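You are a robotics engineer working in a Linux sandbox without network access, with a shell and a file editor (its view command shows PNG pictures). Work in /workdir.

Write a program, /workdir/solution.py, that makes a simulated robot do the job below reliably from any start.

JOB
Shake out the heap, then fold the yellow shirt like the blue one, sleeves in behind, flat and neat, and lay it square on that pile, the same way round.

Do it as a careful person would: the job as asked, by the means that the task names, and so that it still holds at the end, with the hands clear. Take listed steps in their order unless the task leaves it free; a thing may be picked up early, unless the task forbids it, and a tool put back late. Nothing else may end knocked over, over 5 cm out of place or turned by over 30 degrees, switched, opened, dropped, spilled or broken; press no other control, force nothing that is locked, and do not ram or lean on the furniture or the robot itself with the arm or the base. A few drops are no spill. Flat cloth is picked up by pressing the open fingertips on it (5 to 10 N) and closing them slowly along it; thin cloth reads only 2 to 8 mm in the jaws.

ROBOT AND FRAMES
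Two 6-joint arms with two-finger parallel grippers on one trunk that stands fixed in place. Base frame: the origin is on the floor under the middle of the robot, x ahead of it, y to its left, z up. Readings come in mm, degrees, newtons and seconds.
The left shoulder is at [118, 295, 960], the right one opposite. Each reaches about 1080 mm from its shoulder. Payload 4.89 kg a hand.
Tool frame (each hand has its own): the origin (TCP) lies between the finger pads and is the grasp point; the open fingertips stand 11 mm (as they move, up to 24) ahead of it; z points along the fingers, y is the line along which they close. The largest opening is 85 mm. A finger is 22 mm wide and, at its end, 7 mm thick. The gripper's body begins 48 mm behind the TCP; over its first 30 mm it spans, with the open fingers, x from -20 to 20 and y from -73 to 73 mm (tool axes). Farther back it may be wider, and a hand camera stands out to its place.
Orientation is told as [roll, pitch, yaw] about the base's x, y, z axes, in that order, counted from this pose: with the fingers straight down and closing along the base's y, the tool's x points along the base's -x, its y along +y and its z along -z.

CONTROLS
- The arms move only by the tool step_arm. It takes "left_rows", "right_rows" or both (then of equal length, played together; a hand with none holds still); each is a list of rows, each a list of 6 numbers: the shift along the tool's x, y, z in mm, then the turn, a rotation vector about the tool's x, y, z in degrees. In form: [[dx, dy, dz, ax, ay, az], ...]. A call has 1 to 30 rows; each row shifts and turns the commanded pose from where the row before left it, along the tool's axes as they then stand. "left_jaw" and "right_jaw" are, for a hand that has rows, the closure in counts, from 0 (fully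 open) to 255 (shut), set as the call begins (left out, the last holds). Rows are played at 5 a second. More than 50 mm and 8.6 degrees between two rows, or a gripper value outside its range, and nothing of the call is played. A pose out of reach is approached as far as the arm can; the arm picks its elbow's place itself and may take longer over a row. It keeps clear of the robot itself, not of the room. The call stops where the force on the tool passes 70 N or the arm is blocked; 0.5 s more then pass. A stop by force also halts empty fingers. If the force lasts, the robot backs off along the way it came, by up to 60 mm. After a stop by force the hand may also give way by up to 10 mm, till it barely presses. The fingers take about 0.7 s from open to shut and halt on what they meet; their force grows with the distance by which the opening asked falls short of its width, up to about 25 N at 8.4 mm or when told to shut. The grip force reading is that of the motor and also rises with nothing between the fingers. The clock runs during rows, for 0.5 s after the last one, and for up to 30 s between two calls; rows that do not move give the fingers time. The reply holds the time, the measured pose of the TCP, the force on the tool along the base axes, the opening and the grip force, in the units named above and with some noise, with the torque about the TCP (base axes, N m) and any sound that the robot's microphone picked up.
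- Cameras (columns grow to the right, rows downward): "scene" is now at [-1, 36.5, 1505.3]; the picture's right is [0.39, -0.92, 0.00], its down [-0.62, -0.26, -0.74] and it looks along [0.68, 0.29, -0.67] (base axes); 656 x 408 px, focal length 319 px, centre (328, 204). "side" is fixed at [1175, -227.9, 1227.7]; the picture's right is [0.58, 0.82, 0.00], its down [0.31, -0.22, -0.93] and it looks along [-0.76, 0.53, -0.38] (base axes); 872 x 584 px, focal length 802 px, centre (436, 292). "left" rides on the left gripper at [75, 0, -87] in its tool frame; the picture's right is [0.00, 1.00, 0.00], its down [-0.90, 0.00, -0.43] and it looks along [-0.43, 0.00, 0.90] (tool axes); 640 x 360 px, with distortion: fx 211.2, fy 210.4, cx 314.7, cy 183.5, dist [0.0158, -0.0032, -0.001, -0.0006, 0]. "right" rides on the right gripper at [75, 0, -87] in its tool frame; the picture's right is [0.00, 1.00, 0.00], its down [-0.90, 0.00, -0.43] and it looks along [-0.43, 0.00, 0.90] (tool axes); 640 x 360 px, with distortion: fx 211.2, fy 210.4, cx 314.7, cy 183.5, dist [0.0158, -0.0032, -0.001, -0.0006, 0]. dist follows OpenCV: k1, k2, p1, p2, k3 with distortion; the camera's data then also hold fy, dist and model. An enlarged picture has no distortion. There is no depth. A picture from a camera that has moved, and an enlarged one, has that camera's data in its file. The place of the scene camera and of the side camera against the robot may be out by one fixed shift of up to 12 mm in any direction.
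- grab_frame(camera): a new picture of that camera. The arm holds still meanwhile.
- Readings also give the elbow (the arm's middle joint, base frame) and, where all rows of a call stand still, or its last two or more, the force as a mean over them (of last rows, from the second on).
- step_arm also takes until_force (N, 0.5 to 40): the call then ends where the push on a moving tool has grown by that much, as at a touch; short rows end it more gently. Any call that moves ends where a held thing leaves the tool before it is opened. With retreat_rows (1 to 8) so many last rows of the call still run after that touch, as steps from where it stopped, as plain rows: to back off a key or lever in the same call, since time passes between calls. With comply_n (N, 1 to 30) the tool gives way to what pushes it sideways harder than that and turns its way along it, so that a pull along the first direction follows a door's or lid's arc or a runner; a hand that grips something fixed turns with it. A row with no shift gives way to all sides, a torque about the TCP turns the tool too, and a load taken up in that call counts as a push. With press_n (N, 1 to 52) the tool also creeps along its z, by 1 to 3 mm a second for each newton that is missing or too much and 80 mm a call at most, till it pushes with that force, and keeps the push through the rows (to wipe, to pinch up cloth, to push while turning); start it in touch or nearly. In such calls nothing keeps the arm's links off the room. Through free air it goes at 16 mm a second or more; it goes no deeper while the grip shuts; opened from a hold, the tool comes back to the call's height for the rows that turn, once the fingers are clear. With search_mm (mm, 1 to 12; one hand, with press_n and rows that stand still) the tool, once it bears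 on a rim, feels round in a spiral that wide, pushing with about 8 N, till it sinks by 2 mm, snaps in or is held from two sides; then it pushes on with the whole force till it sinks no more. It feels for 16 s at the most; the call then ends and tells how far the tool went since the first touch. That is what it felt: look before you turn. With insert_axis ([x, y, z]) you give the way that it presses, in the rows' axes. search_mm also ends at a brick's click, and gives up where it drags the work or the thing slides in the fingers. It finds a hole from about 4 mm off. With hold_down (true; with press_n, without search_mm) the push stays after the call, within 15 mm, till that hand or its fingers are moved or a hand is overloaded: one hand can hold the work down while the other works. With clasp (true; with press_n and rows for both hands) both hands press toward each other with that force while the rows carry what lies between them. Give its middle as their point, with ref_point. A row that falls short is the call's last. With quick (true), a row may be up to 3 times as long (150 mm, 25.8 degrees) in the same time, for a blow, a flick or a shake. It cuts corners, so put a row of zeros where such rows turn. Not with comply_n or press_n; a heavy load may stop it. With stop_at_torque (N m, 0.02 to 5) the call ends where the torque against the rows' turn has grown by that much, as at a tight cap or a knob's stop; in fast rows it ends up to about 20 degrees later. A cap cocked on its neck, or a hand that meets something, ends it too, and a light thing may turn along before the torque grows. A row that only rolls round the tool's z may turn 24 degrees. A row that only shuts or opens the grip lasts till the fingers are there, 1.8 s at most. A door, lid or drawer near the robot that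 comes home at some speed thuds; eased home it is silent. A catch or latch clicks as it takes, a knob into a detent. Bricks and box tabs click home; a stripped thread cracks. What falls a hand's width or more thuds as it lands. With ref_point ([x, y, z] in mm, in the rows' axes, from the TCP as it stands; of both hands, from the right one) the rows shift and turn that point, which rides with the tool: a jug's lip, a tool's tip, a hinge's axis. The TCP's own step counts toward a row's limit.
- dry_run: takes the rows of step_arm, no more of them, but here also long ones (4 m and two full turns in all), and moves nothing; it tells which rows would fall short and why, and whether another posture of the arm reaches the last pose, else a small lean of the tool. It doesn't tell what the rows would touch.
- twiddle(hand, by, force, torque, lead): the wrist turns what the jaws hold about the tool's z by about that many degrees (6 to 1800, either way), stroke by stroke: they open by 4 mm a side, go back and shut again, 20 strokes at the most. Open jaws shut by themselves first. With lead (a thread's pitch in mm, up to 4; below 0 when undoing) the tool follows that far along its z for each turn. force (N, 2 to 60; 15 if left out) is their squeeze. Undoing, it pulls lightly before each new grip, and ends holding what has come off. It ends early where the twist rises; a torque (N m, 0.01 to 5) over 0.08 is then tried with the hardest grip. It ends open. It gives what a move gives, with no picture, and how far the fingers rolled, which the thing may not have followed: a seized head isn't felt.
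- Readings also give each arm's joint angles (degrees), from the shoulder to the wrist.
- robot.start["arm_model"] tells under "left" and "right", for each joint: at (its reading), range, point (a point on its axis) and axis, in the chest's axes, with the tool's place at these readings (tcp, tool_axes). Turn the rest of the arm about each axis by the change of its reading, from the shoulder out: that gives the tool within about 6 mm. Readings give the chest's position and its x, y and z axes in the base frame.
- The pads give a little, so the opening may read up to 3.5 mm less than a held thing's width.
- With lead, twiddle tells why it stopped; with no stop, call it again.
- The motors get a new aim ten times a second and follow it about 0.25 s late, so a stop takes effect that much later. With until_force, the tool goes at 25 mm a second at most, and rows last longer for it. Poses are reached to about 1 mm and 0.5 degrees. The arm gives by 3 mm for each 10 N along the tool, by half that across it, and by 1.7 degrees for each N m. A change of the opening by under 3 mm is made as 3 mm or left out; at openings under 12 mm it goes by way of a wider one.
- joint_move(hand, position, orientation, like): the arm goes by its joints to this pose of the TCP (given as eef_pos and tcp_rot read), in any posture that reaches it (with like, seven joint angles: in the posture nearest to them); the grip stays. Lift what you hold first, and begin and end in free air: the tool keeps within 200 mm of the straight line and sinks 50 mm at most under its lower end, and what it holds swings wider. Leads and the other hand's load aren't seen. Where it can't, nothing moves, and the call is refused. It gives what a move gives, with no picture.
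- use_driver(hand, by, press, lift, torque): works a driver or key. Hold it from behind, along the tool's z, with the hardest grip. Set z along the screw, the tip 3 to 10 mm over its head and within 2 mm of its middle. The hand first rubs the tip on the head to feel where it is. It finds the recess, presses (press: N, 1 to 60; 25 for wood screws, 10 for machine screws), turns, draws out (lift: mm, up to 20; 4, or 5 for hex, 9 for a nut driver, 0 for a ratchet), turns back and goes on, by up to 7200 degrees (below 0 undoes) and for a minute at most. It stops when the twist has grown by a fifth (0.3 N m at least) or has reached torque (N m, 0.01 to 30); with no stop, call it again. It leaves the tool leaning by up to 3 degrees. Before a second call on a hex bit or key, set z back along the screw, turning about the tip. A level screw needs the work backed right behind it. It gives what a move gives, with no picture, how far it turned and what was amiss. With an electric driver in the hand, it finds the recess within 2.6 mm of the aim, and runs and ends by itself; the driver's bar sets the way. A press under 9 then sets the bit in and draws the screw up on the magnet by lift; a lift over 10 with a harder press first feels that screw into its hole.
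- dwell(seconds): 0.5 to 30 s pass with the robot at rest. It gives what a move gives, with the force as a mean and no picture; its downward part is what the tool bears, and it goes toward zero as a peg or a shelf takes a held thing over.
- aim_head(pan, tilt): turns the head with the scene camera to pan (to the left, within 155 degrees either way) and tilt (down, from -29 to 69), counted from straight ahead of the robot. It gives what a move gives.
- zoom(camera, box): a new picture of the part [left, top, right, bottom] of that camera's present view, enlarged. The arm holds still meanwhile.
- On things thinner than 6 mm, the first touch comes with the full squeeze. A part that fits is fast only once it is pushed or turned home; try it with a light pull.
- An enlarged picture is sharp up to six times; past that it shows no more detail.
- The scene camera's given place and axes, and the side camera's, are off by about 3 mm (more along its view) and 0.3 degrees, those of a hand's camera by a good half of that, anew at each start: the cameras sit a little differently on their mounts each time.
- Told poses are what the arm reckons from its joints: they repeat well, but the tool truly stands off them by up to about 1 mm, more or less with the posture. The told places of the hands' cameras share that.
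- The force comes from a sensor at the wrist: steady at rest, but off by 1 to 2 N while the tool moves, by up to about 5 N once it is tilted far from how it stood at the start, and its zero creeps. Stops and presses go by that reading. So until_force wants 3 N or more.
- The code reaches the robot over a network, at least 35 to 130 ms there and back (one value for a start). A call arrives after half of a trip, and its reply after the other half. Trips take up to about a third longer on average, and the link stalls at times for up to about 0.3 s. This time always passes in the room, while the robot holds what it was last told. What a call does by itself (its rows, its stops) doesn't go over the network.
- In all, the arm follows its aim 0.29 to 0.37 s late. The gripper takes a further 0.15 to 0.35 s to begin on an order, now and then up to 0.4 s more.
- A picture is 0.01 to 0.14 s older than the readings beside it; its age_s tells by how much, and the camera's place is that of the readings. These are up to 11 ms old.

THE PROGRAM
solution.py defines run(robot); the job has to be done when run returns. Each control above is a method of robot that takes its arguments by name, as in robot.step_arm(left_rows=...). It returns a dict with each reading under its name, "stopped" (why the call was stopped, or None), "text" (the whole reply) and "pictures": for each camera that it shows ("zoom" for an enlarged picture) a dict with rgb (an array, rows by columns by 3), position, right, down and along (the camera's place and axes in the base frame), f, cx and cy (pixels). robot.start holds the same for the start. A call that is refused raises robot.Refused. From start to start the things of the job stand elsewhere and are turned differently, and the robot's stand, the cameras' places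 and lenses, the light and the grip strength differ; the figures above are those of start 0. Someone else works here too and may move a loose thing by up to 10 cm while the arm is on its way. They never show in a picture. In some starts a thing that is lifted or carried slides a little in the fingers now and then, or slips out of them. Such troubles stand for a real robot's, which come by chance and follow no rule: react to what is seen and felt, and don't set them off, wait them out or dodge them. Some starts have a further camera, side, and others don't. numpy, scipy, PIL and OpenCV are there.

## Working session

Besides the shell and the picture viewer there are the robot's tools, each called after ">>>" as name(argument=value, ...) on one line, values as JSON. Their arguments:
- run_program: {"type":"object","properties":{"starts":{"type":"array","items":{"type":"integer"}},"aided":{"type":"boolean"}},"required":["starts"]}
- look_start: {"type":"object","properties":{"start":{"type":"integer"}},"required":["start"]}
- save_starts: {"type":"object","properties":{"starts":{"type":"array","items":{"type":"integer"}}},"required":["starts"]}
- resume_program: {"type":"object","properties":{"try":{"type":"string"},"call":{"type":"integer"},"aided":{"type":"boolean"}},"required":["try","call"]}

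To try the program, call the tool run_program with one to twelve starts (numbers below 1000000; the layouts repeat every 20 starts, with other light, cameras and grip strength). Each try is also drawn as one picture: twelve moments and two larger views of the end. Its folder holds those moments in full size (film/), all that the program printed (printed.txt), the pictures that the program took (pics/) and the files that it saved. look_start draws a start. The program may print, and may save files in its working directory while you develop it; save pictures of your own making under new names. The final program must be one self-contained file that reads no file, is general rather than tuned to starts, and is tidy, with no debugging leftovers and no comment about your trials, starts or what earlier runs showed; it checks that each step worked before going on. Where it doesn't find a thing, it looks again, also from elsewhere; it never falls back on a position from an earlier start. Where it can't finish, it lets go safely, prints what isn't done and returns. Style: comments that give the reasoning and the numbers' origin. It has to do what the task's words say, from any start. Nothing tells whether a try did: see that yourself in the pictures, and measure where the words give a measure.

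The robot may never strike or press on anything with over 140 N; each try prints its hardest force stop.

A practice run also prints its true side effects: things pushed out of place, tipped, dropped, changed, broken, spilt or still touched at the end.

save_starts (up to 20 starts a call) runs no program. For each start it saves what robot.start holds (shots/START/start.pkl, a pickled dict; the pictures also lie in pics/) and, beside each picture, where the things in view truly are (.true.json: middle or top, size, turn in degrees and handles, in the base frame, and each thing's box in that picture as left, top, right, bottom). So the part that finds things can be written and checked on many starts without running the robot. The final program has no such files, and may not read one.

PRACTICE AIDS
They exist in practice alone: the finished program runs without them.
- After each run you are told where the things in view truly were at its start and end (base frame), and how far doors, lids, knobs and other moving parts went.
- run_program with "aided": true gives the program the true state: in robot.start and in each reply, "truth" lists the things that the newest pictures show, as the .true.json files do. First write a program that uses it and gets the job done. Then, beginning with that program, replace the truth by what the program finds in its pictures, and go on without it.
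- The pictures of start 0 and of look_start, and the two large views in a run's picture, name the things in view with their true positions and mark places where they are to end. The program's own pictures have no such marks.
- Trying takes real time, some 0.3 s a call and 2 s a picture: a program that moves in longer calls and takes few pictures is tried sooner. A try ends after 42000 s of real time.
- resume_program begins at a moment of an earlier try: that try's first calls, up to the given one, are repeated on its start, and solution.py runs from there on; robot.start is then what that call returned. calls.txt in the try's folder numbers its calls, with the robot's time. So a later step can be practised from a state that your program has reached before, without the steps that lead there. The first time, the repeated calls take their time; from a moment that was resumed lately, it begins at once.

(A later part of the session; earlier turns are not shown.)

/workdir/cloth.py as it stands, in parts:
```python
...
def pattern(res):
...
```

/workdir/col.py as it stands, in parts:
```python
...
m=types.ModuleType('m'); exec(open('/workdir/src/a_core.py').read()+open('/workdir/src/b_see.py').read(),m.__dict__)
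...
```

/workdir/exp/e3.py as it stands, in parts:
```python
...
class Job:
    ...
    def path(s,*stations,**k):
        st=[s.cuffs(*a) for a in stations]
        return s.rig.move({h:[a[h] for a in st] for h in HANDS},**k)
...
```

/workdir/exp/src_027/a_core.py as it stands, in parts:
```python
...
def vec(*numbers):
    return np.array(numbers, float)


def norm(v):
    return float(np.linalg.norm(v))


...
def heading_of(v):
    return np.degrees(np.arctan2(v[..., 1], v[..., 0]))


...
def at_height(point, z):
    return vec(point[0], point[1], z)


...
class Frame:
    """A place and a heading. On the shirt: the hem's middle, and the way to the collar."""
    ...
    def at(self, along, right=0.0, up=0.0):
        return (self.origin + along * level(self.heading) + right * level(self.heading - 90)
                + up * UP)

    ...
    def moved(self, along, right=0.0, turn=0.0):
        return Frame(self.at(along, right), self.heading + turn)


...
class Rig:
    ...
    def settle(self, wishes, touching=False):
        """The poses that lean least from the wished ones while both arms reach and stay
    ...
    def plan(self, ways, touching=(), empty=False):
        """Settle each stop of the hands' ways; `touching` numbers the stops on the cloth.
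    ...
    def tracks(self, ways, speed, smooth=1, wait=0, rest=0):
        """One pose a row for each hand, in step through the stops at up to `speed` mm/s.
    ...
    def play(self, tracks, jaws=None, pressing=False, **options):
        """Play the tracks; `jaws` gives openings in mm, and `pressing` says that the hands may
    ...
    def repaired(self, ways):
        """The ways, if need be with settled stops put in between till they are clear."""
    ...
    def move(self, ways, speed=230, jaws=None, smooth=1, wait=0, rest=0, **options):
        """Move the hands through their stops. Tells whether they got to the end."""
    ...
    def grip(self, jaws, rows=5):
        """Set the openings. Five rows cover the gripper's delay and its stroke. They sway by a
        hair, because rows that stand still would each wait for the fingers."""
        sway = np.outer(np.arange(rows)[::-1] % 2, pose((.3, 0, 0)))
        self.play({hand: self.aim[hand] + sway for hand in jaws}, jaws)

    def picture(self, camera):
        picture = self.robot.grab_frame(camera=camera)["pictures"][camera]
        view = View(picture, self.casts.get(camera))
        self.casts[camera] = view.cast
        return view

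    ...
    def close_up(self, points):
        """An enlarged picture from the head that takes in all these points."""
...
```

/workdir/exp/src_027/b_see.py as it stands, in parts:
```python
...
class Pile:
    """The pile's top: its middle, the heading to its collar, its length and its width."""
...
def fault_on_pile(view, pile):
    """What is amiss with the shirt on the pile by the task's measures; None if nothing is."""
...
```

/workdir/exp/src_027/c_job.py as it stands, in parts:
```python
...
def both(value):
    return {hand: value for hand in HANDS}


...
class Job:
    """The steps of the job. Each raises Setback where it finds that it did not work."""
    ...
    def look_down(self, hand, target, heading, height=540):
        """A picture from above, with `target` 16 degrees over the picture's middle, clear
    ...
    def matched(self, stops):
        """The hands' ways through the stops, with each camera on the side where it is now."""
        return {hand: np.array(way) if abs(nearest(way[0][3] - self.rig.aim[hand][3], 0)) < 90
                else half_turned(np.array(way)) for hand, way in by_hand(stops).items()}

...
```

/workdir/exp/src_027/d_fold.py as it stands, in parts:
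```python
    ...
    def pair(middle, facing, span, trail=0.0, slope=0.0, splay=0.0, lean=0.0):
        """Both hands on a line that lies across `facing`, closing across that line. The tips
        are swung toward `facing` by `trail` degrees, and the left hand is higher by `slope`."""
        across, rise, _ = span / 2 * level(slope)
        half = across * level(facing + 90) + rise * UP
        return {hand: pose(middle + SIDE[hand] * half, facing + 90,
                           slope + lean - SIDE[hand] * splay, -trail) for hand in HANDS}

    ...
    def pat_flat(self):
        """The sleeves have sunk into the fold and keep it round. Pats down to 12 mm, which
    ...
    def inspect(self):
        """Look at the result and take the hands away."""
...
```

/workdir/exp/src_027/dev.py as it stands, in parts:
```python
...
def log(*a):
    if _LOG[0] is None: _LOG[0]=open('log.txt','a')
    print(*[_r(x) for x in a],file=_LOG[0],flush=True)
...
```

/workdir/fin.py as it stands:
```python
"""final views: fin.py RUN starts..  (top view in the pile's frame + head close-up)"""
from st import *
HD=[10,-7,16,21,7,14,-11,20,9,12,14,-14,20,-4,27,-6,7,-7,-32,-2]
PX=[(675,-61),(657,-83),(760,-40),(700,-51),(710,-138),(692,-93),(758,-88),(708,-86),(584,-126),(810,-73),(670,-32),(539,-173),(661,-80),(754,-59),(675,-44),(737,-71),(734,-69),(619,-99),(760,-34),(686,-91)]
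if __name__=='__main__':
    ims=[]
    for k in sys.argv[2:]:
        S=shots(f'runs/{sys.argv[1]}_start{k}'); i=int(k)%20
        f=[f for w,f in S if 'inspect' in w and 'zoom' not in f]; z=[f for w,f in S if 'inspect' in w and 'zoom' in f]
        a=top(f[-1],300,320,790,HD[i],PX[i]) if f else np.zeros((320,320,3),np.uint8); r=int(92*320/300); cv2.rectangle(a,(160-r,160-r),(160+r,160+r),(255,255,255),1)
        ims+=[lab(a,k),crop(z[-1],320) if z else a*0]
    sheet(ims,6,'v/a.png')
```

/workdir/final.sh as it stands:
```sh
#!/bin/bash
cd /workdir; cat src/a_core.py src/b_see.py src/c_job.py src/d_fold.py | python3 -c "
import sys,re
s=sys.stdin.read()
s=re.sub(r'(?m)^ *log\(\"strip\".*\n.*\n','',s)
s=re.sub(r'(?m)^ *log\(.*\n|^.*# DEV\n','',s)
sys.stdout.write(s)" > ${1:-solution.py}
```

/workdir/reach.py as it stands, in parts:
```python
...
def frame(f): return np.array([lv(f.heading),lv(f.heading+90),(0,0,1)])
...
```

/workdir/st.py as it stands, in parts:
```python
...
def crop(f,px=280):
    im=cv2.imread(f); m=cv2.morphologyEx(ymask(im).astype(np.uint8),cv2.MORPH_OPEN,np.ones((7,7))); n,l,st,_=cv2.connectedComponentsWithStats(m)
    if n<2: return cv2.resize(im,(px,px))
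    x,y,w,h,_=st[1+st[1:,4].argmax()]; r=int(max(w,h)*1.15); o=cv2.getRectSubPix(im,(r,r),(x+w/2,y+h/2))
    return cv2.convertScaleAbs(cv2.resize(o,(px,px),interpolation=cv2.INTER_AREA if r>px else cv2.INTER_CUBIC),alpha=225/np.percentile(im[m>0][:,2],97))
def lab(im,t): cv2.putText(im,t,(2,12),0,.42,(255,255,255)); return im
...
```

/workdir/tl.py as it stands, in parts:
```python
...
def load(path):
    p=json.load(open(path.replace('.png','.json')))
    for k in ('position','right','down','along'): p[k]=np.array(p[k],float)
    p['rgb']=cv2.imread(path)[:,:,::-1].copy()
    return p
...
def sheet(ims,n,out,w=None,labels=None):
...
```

View /workdir/v/a.png

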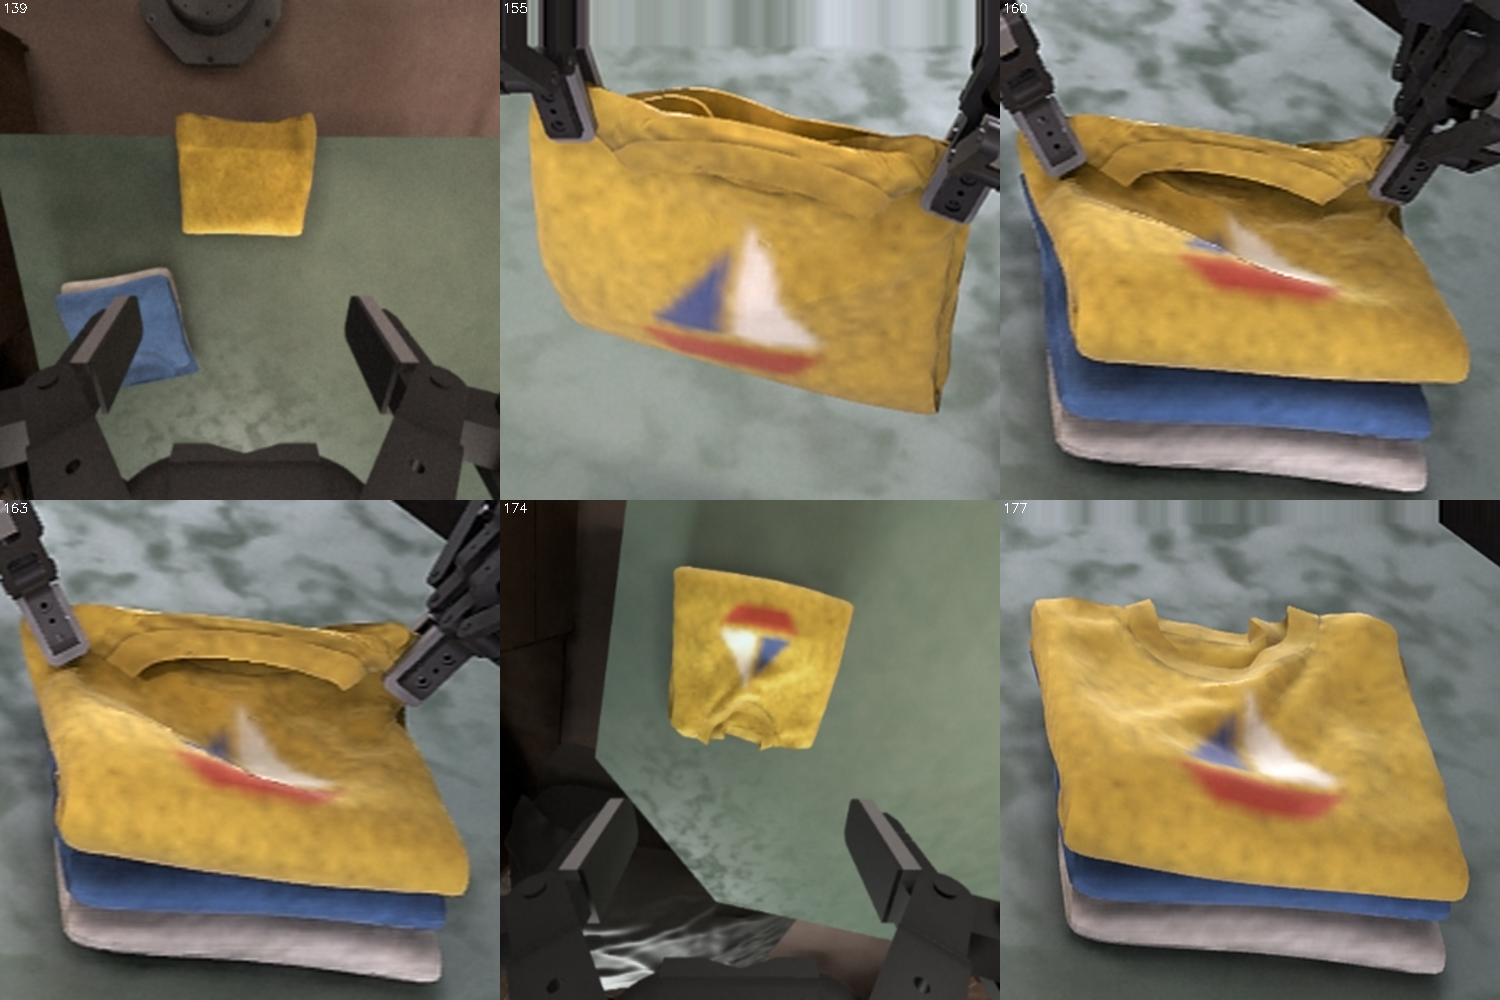

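```bash
cd /workdir; export OMP_NUM_THREADS=1; S="2001 2002 2005 2006 2009 2011 2012 2013 2014 2016 2017 2019"; for s in $S; do echo $s $(grep -E "^packet" runs/027_start$s/log.txt | tail -2 | cut -d' ' -f5-) $(grep ^clamp runs/027_start$s/log.txt | tail -1); done; python3 pouch.py 027 $S; cat pouch.py
```

```text
2001 93.01 174.6 159.88 [185.1, 184.2, 181.0] 32000.0 181.21 178.59 133.38 [158.7, 151.5, 154.2] 27500.0 clamp 40 9 0 130.37 140.59
2002 90.0 176.0 161.79 [170.0, 170.0, 174.0] 30580.0 180.01 176.0 130.62 [166.1, 156.1, 158.1] 28428.0 clamp 40 9 0 138.43 138.0
2005 98.64 166.65 220.93 [172.3, 176.0, 183.2] 30008.0 182.86 171.49 132.22 [159.2, 154.2, 157.0] 27228.0 clamp 35 9 0 80.26 133.49
2006 93.58 177.28 152.62 [179.7, 180.0, 176.5] 32288.0 178.77 180.13 134.08 [159.1, 154.4, 155.7] 28544.0 clamp 40 15 0 107.48 142.13
2009 94.27 179.05 126.44 [183.1, 182.8, 180.3] 32752.0 178.58 182.39 130.72 [153.8, 147.3, 154.8] 27800.0 clamp 50 15 0 104.63 144.39
2011 90.0 176.0 241.78 [166.0, 168.0, 176.0] 30148.0 180.01 174.0 128.37 [162.2, 156.2, 158.2] 28264.0 clamp 30 9 0 60.48 136.0
2012 88.85 181.68 203.87 [184.5, 183.7, 172.9] 31988.0 181.2 180.59 127.61 [165.0, 147.8, 156.5] 27800.0 clamp 35 9 5 100.37 142.59
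2013 94.77 174.56 151.52 [177.5, 178.8, 171.8] 31164.0 180.01 178.0 133.96 [164.1, 156.1, 156.1] 28320.0 clamp 40 9 0 139.54 140.0
2014 97.14 187.79 179.62 [179.6, 174.6, 158.9] 31632.0 179.93 188.0 137.94 [162.1, 158.1, 154.2] 29352.0 clamp 40 9 5 151.54 150.0
2016 94.41 175.64 141.15 [176.3, 182.0, 177.4] 31492.0 177.98 184.17 127.16 [150.3, 146.4, 152.4] 27060.0 clamp 40 9 0 122.61 146.17
2017 100.21 181.95 232.13 [180.1, 181.6, 181.6] 32824.0 183.3 182.5 130.82 [169.7, 154.4, 156.9] 29040.0 clamp 35 9 10 120.43 144.5
2019 85.24 174.89 135.76 [178.0, 181.0, 181.6] 31940.0 182.86 179.88 130.18 [157.3, 148.3, 157.1] 27340.0 clamp 40 15 0 109.92 141.88
from col import *
E={**dict.fromkeys((0,3,4,7,9),520),**dict.fromkeys((1,2,6,10,13,14,15,16,18,19),470),**dict.fromkeys((5,8,12,17),420),11:370}
ims=[]
for k in sys.argv[2:]:
    F=sorted(glob.glob(f'runs/{sys.argv[1]}_start{k}/pics/*.png')); i=int(k)%20; e=E[i]
    L=[f for f in F if 'left' in f][-1]; Z=[f for f in F if 'zoom' in f][-2]
    a=top(L,280,250,745); 
    v=m.View(load(L)); c=m.Cloth(v,m.vec(e+50,150,745)); fold=c.points[:,0].max(); y=np.median(c.points[:,1]); held=np.percentile(c.points[:,0],99)-e+3
    p=load(Z); g=np.linspace(-140,140,250); P=np.array([e+max(held,560-e),y+30,730+held+110-70])+g[:,None,None]*np.array([0,0,-1])+g[None,:,None]*np.array([0,-1,0]); uv=project(p,P).astype(np.float32)
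    b=cv2.remap(np.ascontiguousarray(p['rgb'][:,:,::-1]),uv[...,0],uv[...,1],cv2.INTER_CUBIC); cv2.line(b,(0,62),(250,62),(255,255,255)); cv2.line(b,(125,0),(125,250),(255,255,255))
    f=top(F[-1],280,250,790,HD[i],PX[i]); r=int(92*250/280); cv2.rectangle(f,(125-r,125-r),(125+r,125+r),(255,255,255),1)
    ims+=[lab(a,f'{k} E{e} y{y:.0f}'),lab(b,f'held {held:.0f}'),f]
sheet(ims,6,'v/a.png')
```

View /workdir/v/a.png

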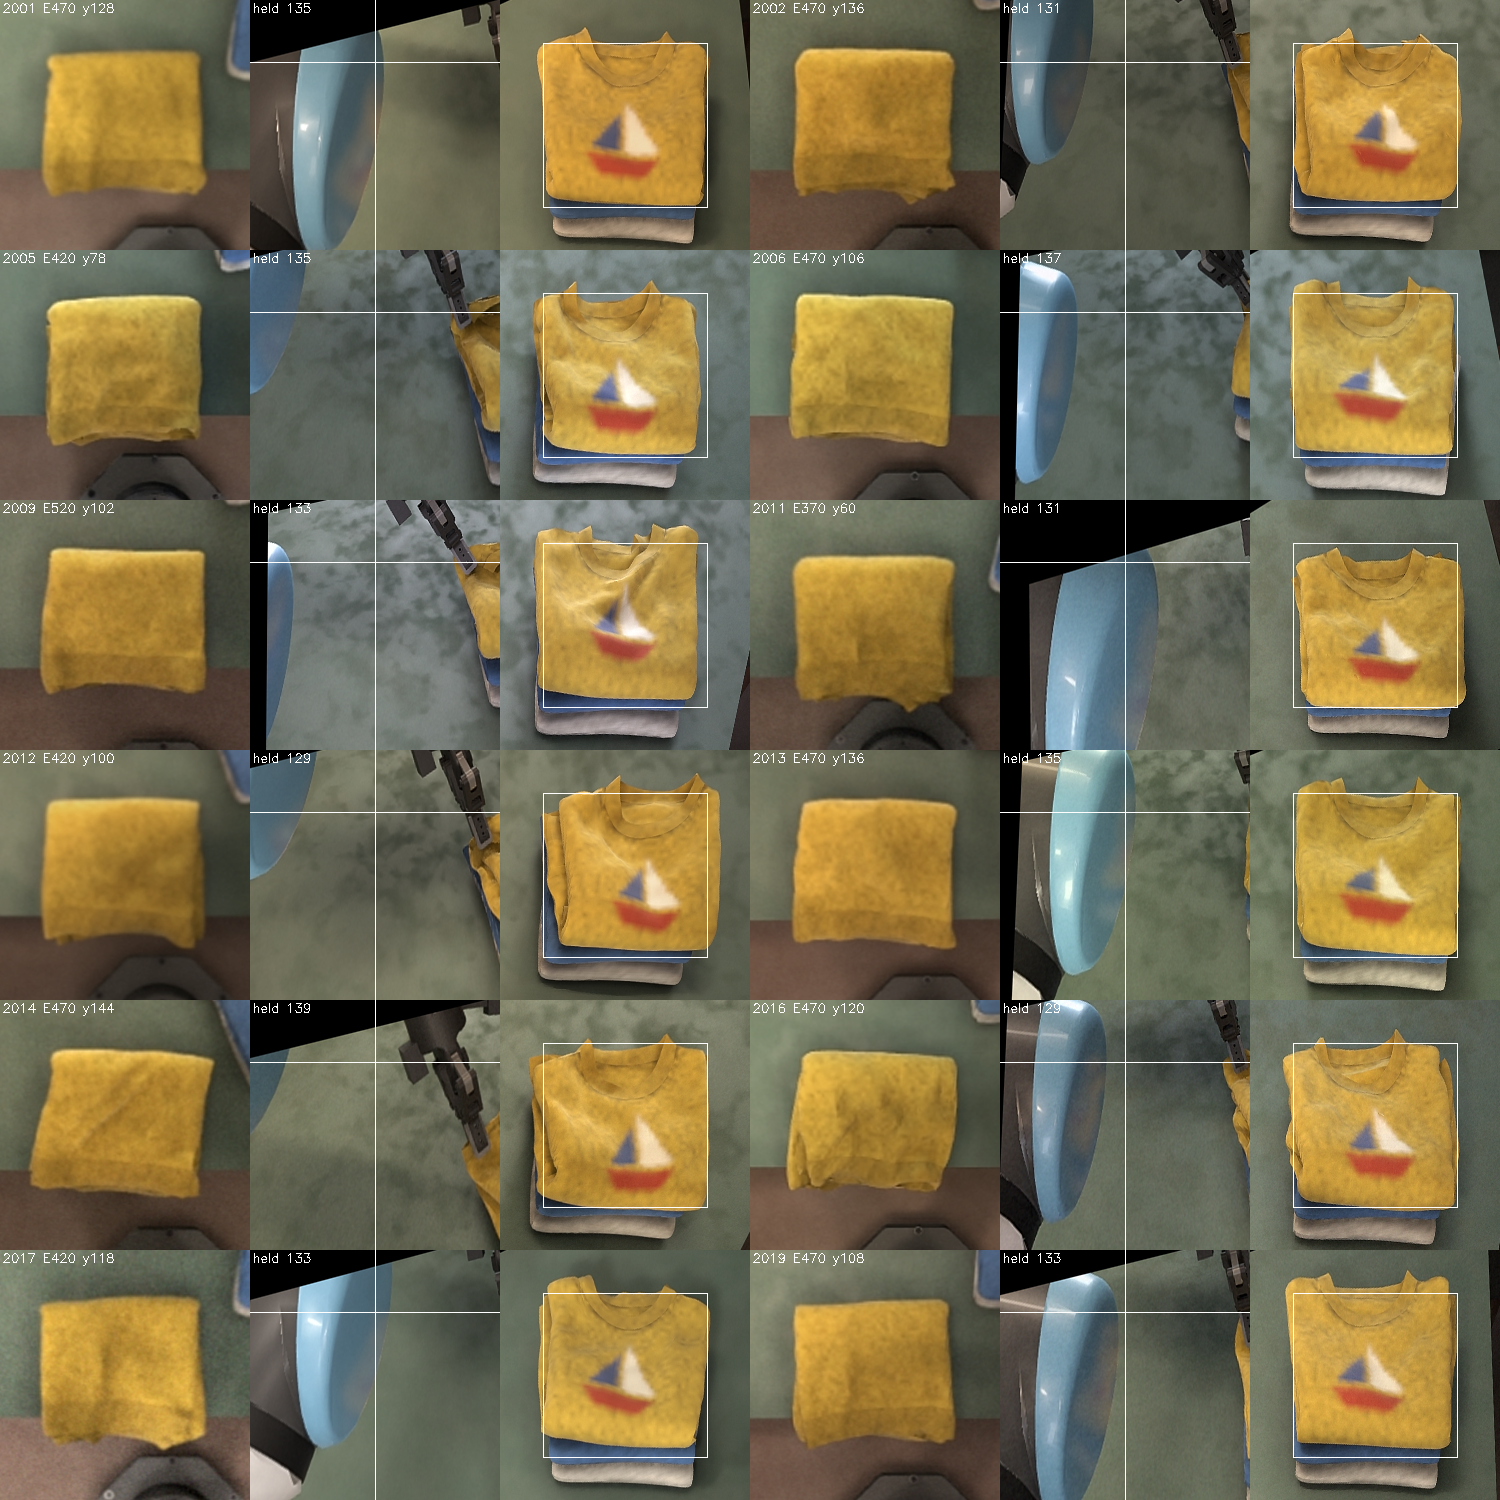

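```bash
cd /workdir; export OMP_NUM_THREADS=1; cat > byl.py <<'E'
"""byl.py RUN pattern[,pattern] cols size starts: pictures whose log line matches (last match each; ':all' for all)"""
from fin import *
import re,glob
ims=[]
for k in sys.argv[5:]:
    d=f'runs/{sys.argv[1]}_start{k}'
    L=[l for l in open(d+'/log.txt') if l.startswith('#')]
    for pat in sys.argv[2].split(','):
        al=pat.endswith(':all'); pat=pat.replace(':all','')
        out=[]
        for kind,key in (('zoom',' zoom '),('left',"grab  {'camera': 'left'"),('right',"grab  {'camera': 'right'")):
            F=[f for f in sorted(glob.glob(f'{d}/pics/*_{kind}.png')) if '/000_' not in f]; Z=[l for l in L if key in l]
            F=F[len(F)-len(Z):]
            out+=[(f,l) for f,l in zip(F,Z) if re.search(pat,l)]
        out.sort()
        for f,l in (out if al else out[-1:]):
            s=int(sys.argv[4]); im=cv2.imread(f)
            ims.append(lab(crop(f,s) if 'zoom' in f else cv2.resize(im[:,140:500],(s,s),interpolation=cv2.INTER_AREA),f"{k} {f.split('/')[-1][:3]} {l.split()[0]}"))
sheet(ims,int(sys.argv[3]),'v/a.png')
E
python3 byl.py 027 "lift_packet zoom" 4 380 2001 2002 2005 2006 2009 2011 2012 2013 2014 2016 2017 2019
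```

```text
(no output)
```

View /workdir/v/a.png

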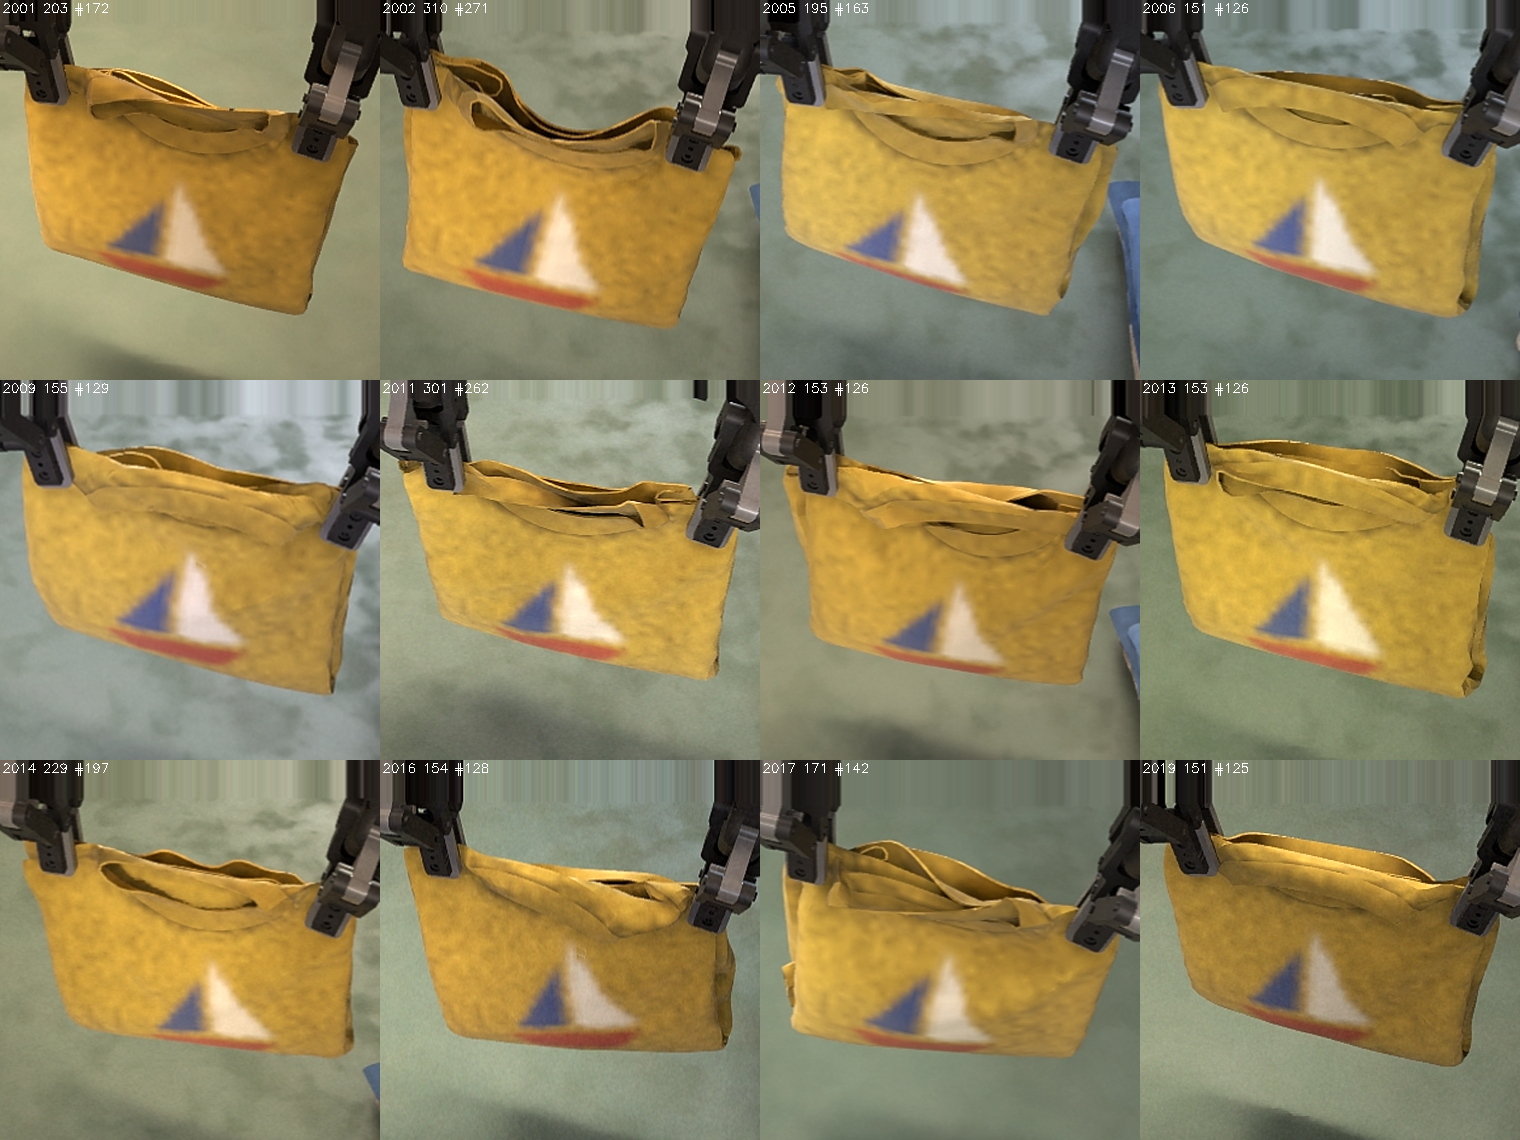

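```bash
cd /workdir; cat exp/lay.py; grep -n "glance" runs/027_start2009/log.txt | tail -3; sed -n 125,134p runs/027_start2009/calls.txt; grep -nE "find_pile|feel_height" runs/027_start2009/log.txt | cut -c1-200; grep -n "PX\|HD" fin.py | head -4
```

```text
def run(robot):
    job = Job(robot); rig = job.rig
    rig.table, rig.edge = 730., 520.
    rig.jaws = both(0)
    rig.head_view = rig.picture("scene")
    rig.casts["right"] = rig.casts["left"] = rig.casts["scene"]
    rig.pile = Pile(vec(813, -74, 781), 13., 184., 183.)
    job.from_head = job.glance_at_pile()
    log("head", job.from_head.middle, job.from_head.heading, job.from_head.length, job.from_head.width)
    span = norm((rig.aim["left"] - rig.aim["right"])[:3])
    job.lay_on_pile(span + 8, 125.)
    job.view_of_pile()
    job.pat_flat()
    job.inspect()
141:#120 attempt>fold_and_stack>lift_packet>find_pile>glance_at_pile>view_of_pile zoom  {'camera': 'scene'} t=None real=2983 
152:#130 attempt>fold_and_stack>lay_on_pile>follow_pile>glance_at_pile>view_of_pile zoom  {'camera': 'scene'} t=None real=3361 
153:glance [[-0.3, 0.1, 0.0], -0.14, 0.25]
125 210.8 s step_arm
126 216.9 s step_arm
127 219.3 s step_arm
128 222.4 s step_arm
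129 222.5 s zoom
130 222.6 s zoom
131 226.1 s step_arm
132 229.8 s step_arm
133 229.9 s zoom
134 233.8 s step_arm
11:#10 attempt>survey>feel_height>go step 3 {'quick': True, 'left_jaw': 255} t=12.2 real=12 | l [590, 595, 824] [0, 0, 18] F[-0.5, 0.1, 0.4] w0.0 | r [500, -230, 1104] [0, 0, 30] F[-0.2, -0.2, -0.3] w
12:#11 attempt>survey>feel_height step 28 {'until_force': 3} t=16.0 real=16 | l [590, 596, 754] [0, 0, 18] F[-0.2, -0.6, 0.9] w0.0 STOP stopped in row 16 (left hand): the force on the tool changed by 
18:#16 attempt>survey>find_pile>look_down>go step 6 {'quick': True, 'right_jaw': 0} t=26.1 real=26 | l [540, 718, 1105] [0, 0, 0] F[-0.3, 0.0, 0.0] w0.0 | r [810, -54, 1044] [0, -1, 20] F[-0.2, -0.4, 
19:#17 attempt>survey>find_pile>look_down grab  {'camera': 'right'} t=None real=27 
20:#18 attempt>survey>find_pile>glance_at_pile>view_of_pile zoom  {'camera': 'scene'} t=None real=27 
21:#19 attempt>survey>feel_height>go step 2 {'quick': True, 'right_jaw': 255} t=28.9 real=30 | l [540, 721, 1103] [0, 0, 0] F[0.4, -0.6, 0.1] w0.0 | r [810, -76, 850] [0, 0, 25] F[0.3, 0.3, 0.1] w0.0 
22:#20 attempt>survey>feel_height step 28 {'until_force': 3} t=31.7 real=33 | r [811, -76, 804] [0, 0, 25] F[0.5, -0.2, -0.6] w0.0 STOP stopped in row 11 (right hand): the force on the tool changed by
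23:#21 attempt>survey>find_pile>look_down>go step 2 {'quick': True, 'right_jaw': 0} t=33.1 real=35 | l [541, 721, 1103] [0, 0, 0] F[0.2, -0.6, -0.5] w0.0 | r [823, -70, 1034] [0, -1, 20] F[0.4, 0.2, -
24:#22 attempt>survey>find_pile>look_down grab  {'camera': 'right'} t=None real=36 
25:#23 attempt>survey>find_pile>glance_at_pile>view_of_pile zoom  {'camera': 'scene'} t=None real=37 
139:#118 attempt>fold_and_stack>lift_packet>find_pile>look_down>go step 6 {'quick': True, 'right_jaw': 0} t=200.5 real=2982 | l [539, 717, 1106] [0, 0, 0] F[0.1, -0.6, -0.2] w85.3 | r [825, -68, 1034]
140:#119 attempt>fold_and_stack>lift_packet>find_pile>look_down grab  {'camera': 'right'} t=None real=2982 
141:#120 attempt>fold_and_stack>lift_packet>find_pile>glance_at_pile>view_of_pile zoom  {'camera': 'scene'} t=None real=2983 
3:HD=[10,-7,16,21,7,14,-11,20,9,12,14,-14,20,-4,27,-6,7,-7,-32,-2]
4:PX=[(675,-61),(657,-83),(760,-40),(700,-51),(710,-138),(692,-93),(758,-88),(708,-86),(584,-126),(810,-73),(670,-32),(539,-173),(661,-80),(754,-59),(675,-44),(737,-71),(734,-69),(619,-99),(760,-34),(686,-91)]
10:        a=top(f[-1],300,320,790,HD[i],PX[i]) if f else np.zeros((320,320,3),np.uint8); r=int(92*320/300); cv2.rectangle(a,(160-r,160-r),(160+r,160+r),(255,255,255),1)
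```

```bash
cd /workdir; export OMP_NUM_THREADS=1; cat > /tmp/k.py <<'E'
import sys; sys.path.insert(0,'/workdir')
from col import *
import pickle
class R: start=pickle.load(open('shots/0/start.pkl','rb'))
m.log=lambda*a:None
for i in range(20):
    job=m.Job(R); rig=job.rig; rig.table,rig.edge=730.,470.; rig.pile=m.Pile(m.vec(*PX[i],781),HD[i],181,178)
    end=m.Frame(rig.pile.middle,HD[i]).moved(48); out=[]
    for al,z,tr in ((-18,48,-30),(0,22,-30),(36,21,-15),(72,20,0),(78,80,0)):
        w=job.pair(end.at(al,0,z),end.heading,150,tr,splay=15)
        s,c=rig.settle(w)
        out.append(' '.join(f"{h[0]}({s[h][4]:4.0f},{s[h][5]:4.0f})" for h in s) if s else 'none')
    print(i,PX[i],HD[i],' | '.join(out))
E
python3 /tmp/k.py; head -12 col.py
```

```text
import sys; sys.path.insert(0,'/workdir')
from fin import *
import json,types,os
m=types.ModuleType('m'); exec(open('/workdir/src/a_core.py').read()+open('/workdir/src/b_see.py').read(),m.__dict__)
def samples():
    for d in sorted(glob.glob('shots/*'),key=lambda d:int(d.split('/')[1])):
        k=int(d.split('/')[1])
        for cam in('scene','left','right'):
            f=f'{d}/pics/000_{cam}'
            if not os.path.exists(f+'.png'): continue
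            j=json.load(open(f+'.true.json')); j=j if isinstance(j,list) else j['things']
            v=m.View(load(f+'.png'))Traceback (most recent call last):
  File "/tmp/k.py", line 7, in <module>
    job=m.Job(R); rig=job.rig; rig.table,rig.edge=730.,470.; rig.pile=m.Pile(m.vec(*PX[i],781),HD[i],181,178)
        ^^^^^
AttributeError: module 'm' has no attribute 'Job'
```

```bash
cd /workdir; export OMP_NUM_THREADS=1; sed -i "s|^import pickle|import pickle; exec(open('src/c_job.py').read()+open('src/d_fold.py').read(),m.__dict__)|" /tmp/k.py; python3 /tmp/k.py
```

```text
0 (675, -61) 10 l( -15,  30) r(  15,  30) | l( -15,  30) r(  15,  30) | l( -15,  15) r(  15,  15) | l( -15,   0) r(  15,   0) | l( -15,   0) r(  15,   0)
1 (657, -83) -7 l( -15,  30) r(  15,  30) | l( -15,  30) r(  15,  30) | l( -15,  15) r(  15,  15) | l( -15,   0) r(  15,   0) | l( -15,   0) r(  15,   0)
2 (760, -40) 16 l( -15,  30) r(  15,  15) | l( -15,  30) r(  15,  15) | l( -15,  15) r(  15,   0) | l( -15,   0) r(  15,   0) | l( -15,   0) r(  15, -15)
3 (700, -51) 21 l( -15,  30) r(  15,  15) | l( -15,  30) r(  15,  15) | l( -15,  15) r(  15,  15) | l( -15,   0) r(  15,   0) | l( -15,   0) r(  15,   0)
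4 (710, -138) 7 l( -15,  30) r(  15,  30) | l( -21,  30) r(  15,  30) | l( -15,  15) r(  15,  15) | l( -15,   0) r(  15,   0) | l( -15,   0) r(  15,   0)
5 (692, -93) 14 l( -15,  30) r(  15,  30) | l( -15,  30) r(  15,  30) | l( -15,  15) r(  15,  15) | l( -15,   0) r(  15,   0) | l( -15,   0) r(  15,   0)
6 (758, -88) -11 l( -27,  15) r(  15,  30) | l( -39,  15) r(  15,  30) | l( -15,   0) r(  15,  15) | l( -15, -15) r(  15,   0) | l( -15, -15) r(  15,   0)
7 (708, -86) 20 l( -15,  30) r(  33,  30) | l( -15,  30) r(  15,  15) | l( -15,  15) r(  15,  15) | l( -15,   0) r(  15,   0) | l( -15,   0) r(  15,   0)
8 (584, -126) 9 l( -15,  30) r(  15,  30) | l( -15,  30) r(  15,  30) | l( -15,  15) r(  15,  15) | l( -15,   0) r(  15,   0) | l( -15,   0) r(  15,   0)
9 (810, -73) 12 l( -33,  30) r(  45,  15) | l( -33,  30) r(  15,   0) | l( -27,  15) r(  15,   0) | l( -15,   0) r(  15, -15) | l( -21,   0) r(  15, -15)
10 (670, -32) 14 l( -15,  30) r(  15,  30) | l( -15,  30) r(  15,  30) | l( -15,  15) r(  15,  15) | l( -15,   0) r(  15,   0) | l( -15,   0) r(  15,   0)
11 (539, -173) -14 l( -15,  30) r(  15,  30) | l( -15,  30) r(  15,  30) | l( -15,  15) r(  15,  15) | l( -15,   0) r(  15,   0) | l( -15,   0) r(  15,   0)
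12 (661, -80) 20 l( -15,  30) r(  15,  30) | l( -15,  30) r(  15,  30) | l( -15,  15) r(  15,  15) | l( -15,   0) r(  15,   0) | l( -15,   0) r(  15,   0)
13 (754, -59) -4 l( -15,  15) r(  15,  30) | l( -15,  15) r(  15,  30) | l( -33,  15) r(  15,  15) | l( -15,   0) r(  15,   0) | l( -21,   0) r(  15,   0)
14 (675, -44) 27 l( -15,  30) r(  15,  15) | l( -15,  30) r(  15,  15) | l( -15,  15) r(  15,  15) | l( -15,   0) r(  15,   0) | l( -15,   0) r(  15,   0)
15 (737, -71) -6 l( -15,  15) r(  15,  30) | l( -15,  15) r(  15,  30) | l( -27,  15) r(  15,  15) | l( -15,   0) r(  15,   0) | l( -21,   0) r(  15,   0)
16 (734, -69) 7 l( -15,  30) r(  15,  30) | l( -21,  30) r(  27,  30) | l( -15,  15) r(  15,  15) | l( -15,   0) r(  15,   0) | l( -15,   0) r(  15,   0)
17 (619, -99) -7 l( -15,  30) r(  15,  30) | l( -15,  30) r(  15,  30) | l( -15,  15) r(  15,  15) | l( -15,   0) r(  15,   0) | l( -15,   0) r(  15,   0)
18 (760, -34) -32 l( -15,   0) r(  15,  30) | l( -15,   0) r(  15,  30) | l( -15, -15) r(  15,  15) | l( -15, -15) r(  15,   0) | l( -15, -30) r(  15,   0)
19 (686, -91) -2 l( -15,  30) r(  15,  30) | l( -21,  30) r(  15,  30) | l( -15,  15) r(  15,  15) | l( -15,   0) r(  15,   0) | l( -15,   0) r(  15,   0)
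```

```bash
cd /workdir; cat > exp/rel.py <<'E'
def run(robot):
    job = Job(robot); rig = job.rig
    rig.table, rig.edge = 730., 520.
    rig.jaws = both(0)
    rig.head_view = rig.picture("scene")
    rig.casts["right"] = rig.casts["left"] = rig.casts["scene"]
    rig.pile = Pile(vec(810, -73, 781), 12., 181., 178.)
    l, r = rig.aim["left"][:3], rig.aim["right"][:3]
    span = norm(l - r); end = Frame(at_height((l + r) / 2, 781), heading_of(l - r) - 90)
    log("aim", rig.aim, span, end.origin, end.heading)
    def hold(frame, along, z, trail=0):
        return job.pair(frame.at(along, 0, z), frame.heading, span, trail, splay=15)
    def pic(): rig.close_up([vec(830, -70, 800) + vec(x, y, 0) for x in (-130, 130) for y in (-140, 140)])
    rig.grip(both(36), 2); pic()
    ways = rig.plan(job.matched([hold(end, 72, 20), hold(end, 78, 80)]))
    log("ways", ways)
    tr = rig.tracks(rig.repaired(ways), 150)
    n = len(tr["left"])
    for a, b in ((0, 2), (2, 4), (4, 6), (6, n)):
        if a < n: rig.play({h: t[a:b] for h, t in tr.items()}, pressing=True); pic()
    job.pat_flat(); pic()
    job.inspect()
E
./mk.sh 30000 src/a_core.py src/b_see.py src/c_job.py src/d_fold.py exp/rel.py
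```

```text
(no output)
```

>>> resume_program(try="027_start2009", call=136)

```text
start 2009: the program ran to its end; ended at 258 s after 22 calls; force stops 0; side effects: none; picture: runs/028_start2009/film.png
truly, at the start (base frame, mm): yellow shirt middle [751.0, 361.0, 753.0], its own corners (two of the hem, then the upper outer ends) [[838.0, 400.0, 732.0], [841.0, 331.0, 733.0], [752.0, 287.0, 743.0], [688.0, 394.0, 735.0]], the middle of its top edge [729.0, 306.0, 732.0], 20% lying open
truly, at the end (base frame, mm): yellow shirt middle [785.0, -63.0, 795.0], its own corners (two of the hem, then the upper outer ends) [[743.0, 1.0, 793.0], [743.0, -64.0, 803.0], [869.0, -82.0, 787.0], [860.0, -18.0, 788.0]], the middle of its top edge [892.0, -63.0, 783.0], 23% lying open; china cabinet right door middle [401.0, -608.0, 1127.0], turned to 0.0 degrees (shut 0.0, open 100.0)
truly, parts that move: china cabinet right door turns from 0 (shut) to 100 (open) degrees: 0 at the start, 0 to 0 on the way, 0 at the end
```

```bash
cd /workdir; export OMP_NUM_THREADS=1; ./final.sh; grep -vE "zoom" runs/028_start2009/log.txt | cut -c1-420 | head -16; python3 byl.py 028 "pic zoom:all" 3 500 2009
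```

```text
VAR {}
#1  grab  {'camera': 'scene'} t=None real=2 
aim {'left': [836.0, 12.0, 802.8, 99.0, -32.9, 29.9], 'right': [860.8, -140.1, 802.0, 99.0, 32.8, 15.1]} 154.14 [848.4, -64.0, 781.0] 9.24
#2 grip step 2 {'left_jaw': 147, 'right_jaw': 147} t=238.6 real=31 | l [844, 27, 820] [34, 28, 117] F[-0.3, -0.6, 0.8] w36.4 | r [868, -152, 821] [18, -32, 90] F[2.6, 1.1, 2.1] w36.4 
ways {'left': [[907.1, 23.6, 801.0, 99.2, -15.0, 0.0], [913.0, 24.6, 861.0, 99.2, -21.0, 0.0]], 'right': [[931.8, -128.5, 801.0, 99.2, 15.0, -15.0], [937.8, -127.6, 861.0, 99.2, 15.0, -15.0]]}
#4  step 2 {} t=239.8 real=47 | l [866, 28, 822] [22, 25, 109] F[-0.2, -0.4, 0.5] w36.4 | r [887, -147, 823] [5, -27, 97] F[1.9, 1.1, 1.2] w36.4 
#6  step 2 {} t=241.1 real=64 | l [886, 30, 824] [10, 20, 103] F[-0.3, -0.9, 0.1] w36.4 | r [907, -142, 824] [-6, -21, 101] F[1.4, 0.2, 0.2] w36.4 
#8  step 2 {} t=242.2 real=78 | l [906, 31, 826] [0, 16, 100] F[-0.3, -0.3, 0.5] w36.4 | r [926, -136, 826] [-16, -15, 103] F[0.2, -0.7, -0.7] w36.4 
#10  step 2 {} t=243.4 real=84 | l [912, 34, 882] [0, 21, 100] F[0.0, -1.2, 0.3] w36.4 | r [932, -135, 883] [-16, -15, 103] F[1.0, -0.4, -0.5] w36.4 
#12 pat_flat>go step 2 {'quick': True, 'left_jaw': 165, 'right_jaw': 165} t=245.4 real=86 | l [741, -10, 863] [0, 12, 102] F[-0.3, -0.5, 0.7] w30.2 | r [764, -124, 861] [0, -12, 102] F[0.9, 0.6, -0.1] w30.2 
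#13 pat_flat step 3 {} t=246.7 real=103 | l [741, -11, 820] [0, 12, 102] F[-0.2, -0.9, 8.0] w31.0 | r [764, -124, 818] [0, -12, 102] F[1.1, 0.0, 4.3] w30.2 
#14 pat_flat step 6 {} t=249.4 real=153 | l [749, -46, 820] [0, 12, 102] F[0.2, -1.1, 7.7] w31.0 | r [771, -158, 816] [0, -12, 102] F[1.4, 0.4, 1.1] w30.2 
#15 pat_flat step 6 {} t=251.3 real=185 | l [778, -40, 820] [0, 12, 102] F[0.4, -1.4, 7.8] w31.0 | r [800, -152, 817] [0, -12, 102] F[0.8, 0.2, 1.3] w30.2 
#16 pat_flat step 6 {} t=253.2 real=215 | l [771, -5, 821] [0, 12, 102] F[-0.1, -0.4, 7.8] w31.0 | r [792, -117, 818] [0, -12, 102] F[1.5, 0.8, 2.6] w30.2 
#17 pat_flat step 2 {} t=254.2 real=232 | l [770, -4, 862] [0, 12, 102] F[0.2, -0.8, 0.5] w30.2 | r [792, -117, 862] [0, -12, 102] F[1.3, 0.5, 0.1] w30.2 
#19 inspect>look_down>go step 7 {'quick': True, 'right_jaw': 0} t=256.4 real=237 | l [536, 720, 1102] [-1, 0, 0] F[0.2, -0.4, -0.9] w30.2 | r [801, -77, 1050] [0, -5, 20] F[0.4, -0.3, -0.3] w85.3 
```

View /workdir/v/a.png

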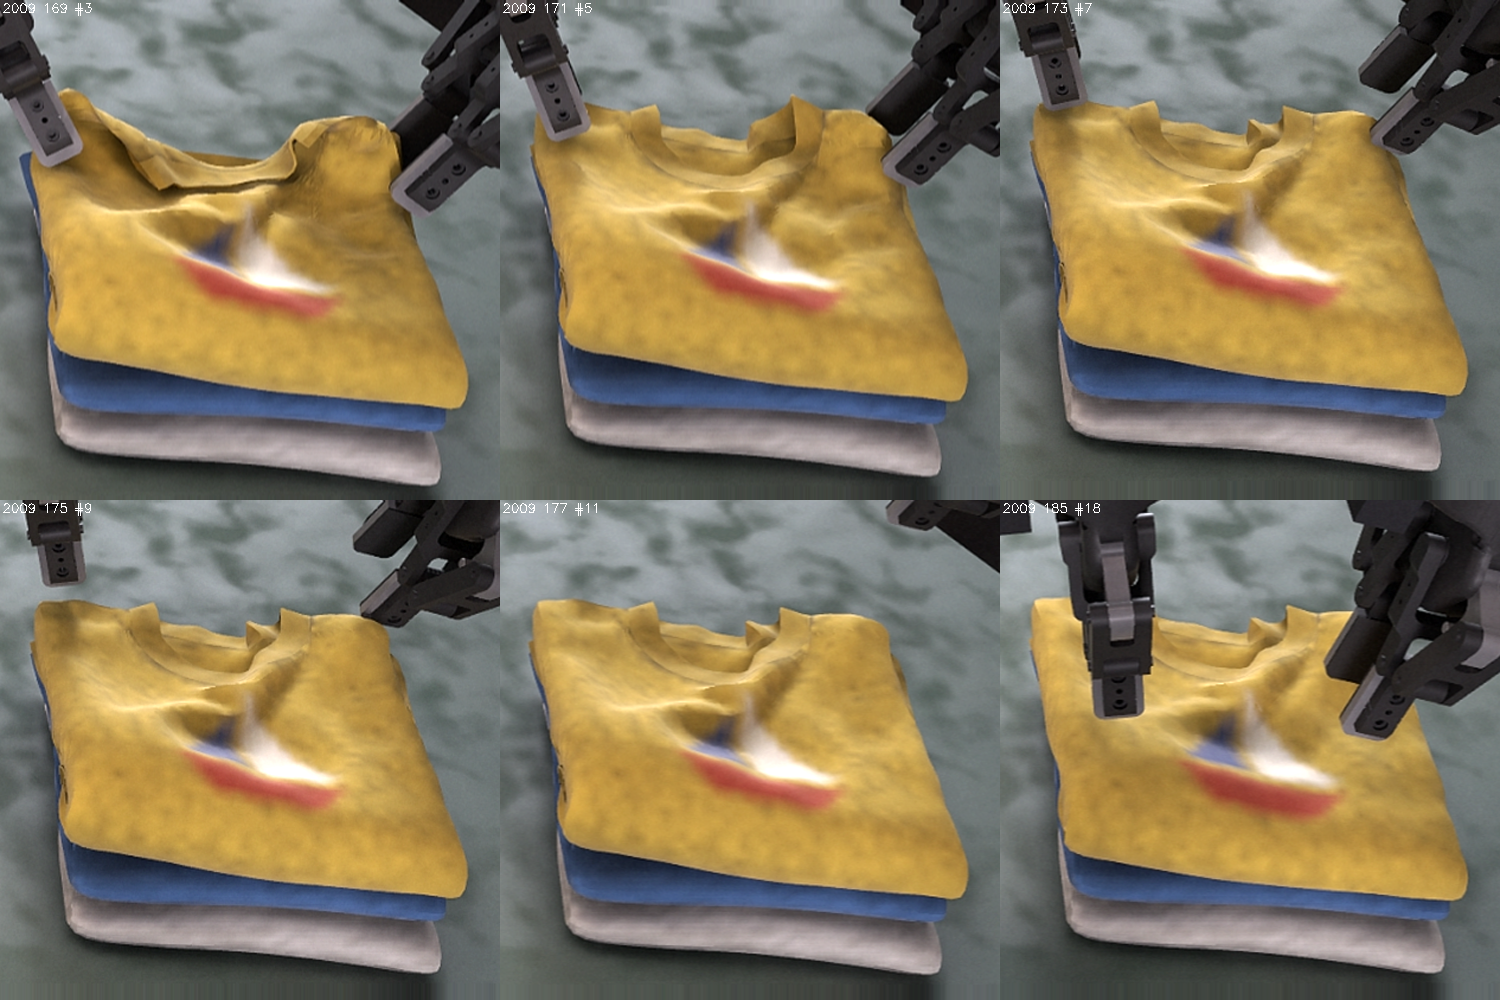

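```bash
cd /workdir; python3 - <<'E'
s=open('exp/rel.py').read()
a=s.index("    rig.grip(both(36), 2); pic()"); 
s=s[:a]+'''    exec(VARIANT)
    pic()
    view = job.look_down("right", rig.pile.middle, 20, 350)
    log(fault_on_pile(view, rig.pile))
'''
open('exp/rel.py','w').write(s)
open('exp/v1.py','w').write('''VARIANT="""
w = {"left": hold(end, 0, 22, -15)["left"], "right": hold(end, 0, 22, 0)["right"]}
rig.move(rig.plan(job.matched([w])), 100); pic()
rig.grip(both(36), 2); pic()
rig.move(rig.plan(job.matched([hold(end, 72, 20), hold(end, 78, 80)])), 150)
"""
''')
E
./mk.sh 30000 src/a_core.py src/b_see.py src/c_job.py src/d_fold.py exp/v1.py exp/rel.py
```

```text
(no output)
```

>>> resume_program(try="027_start2009", call=136)

```text
start 2009: the program ran to its end; ended at 245 s after 9 calls; force stops 0; side effects: none; picture: runs/029_start2009/film.png
truly, at the start (base frame, mm): yellow shirt middle [751.0, 361.0, 753.0], its own corners (two of the hem, then the upper outer ends) [[838.0, 400.0, 732.0], [841.0, 331.0, 733.0], [752.0, 287.0, 743.0], [688.0, 394.0, 735.0]], the middle of its top edge [729.0, 306.0, 732.0], 20% lying open
truly, at the end (base frame, mm): yellow shirt middle [789.0, -62.0, 796.0], its own corners (two of the hem, then the upper outer ends) [[747.0, 1.0, 796.0], [744.0, -60.0, 806.0], [870.0, -81.0, 787.0], [862.0, -18.0, 788.0]], the middle of its top edge [901.0, -52.0, 782.0], 23% lying open; folded blue shirt middle [813.0, -74.0, 768.0], turned -77.0 degrees; folded white shirt middle [806.0, -68.0, 743.0], turned -80.0 degrees
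```

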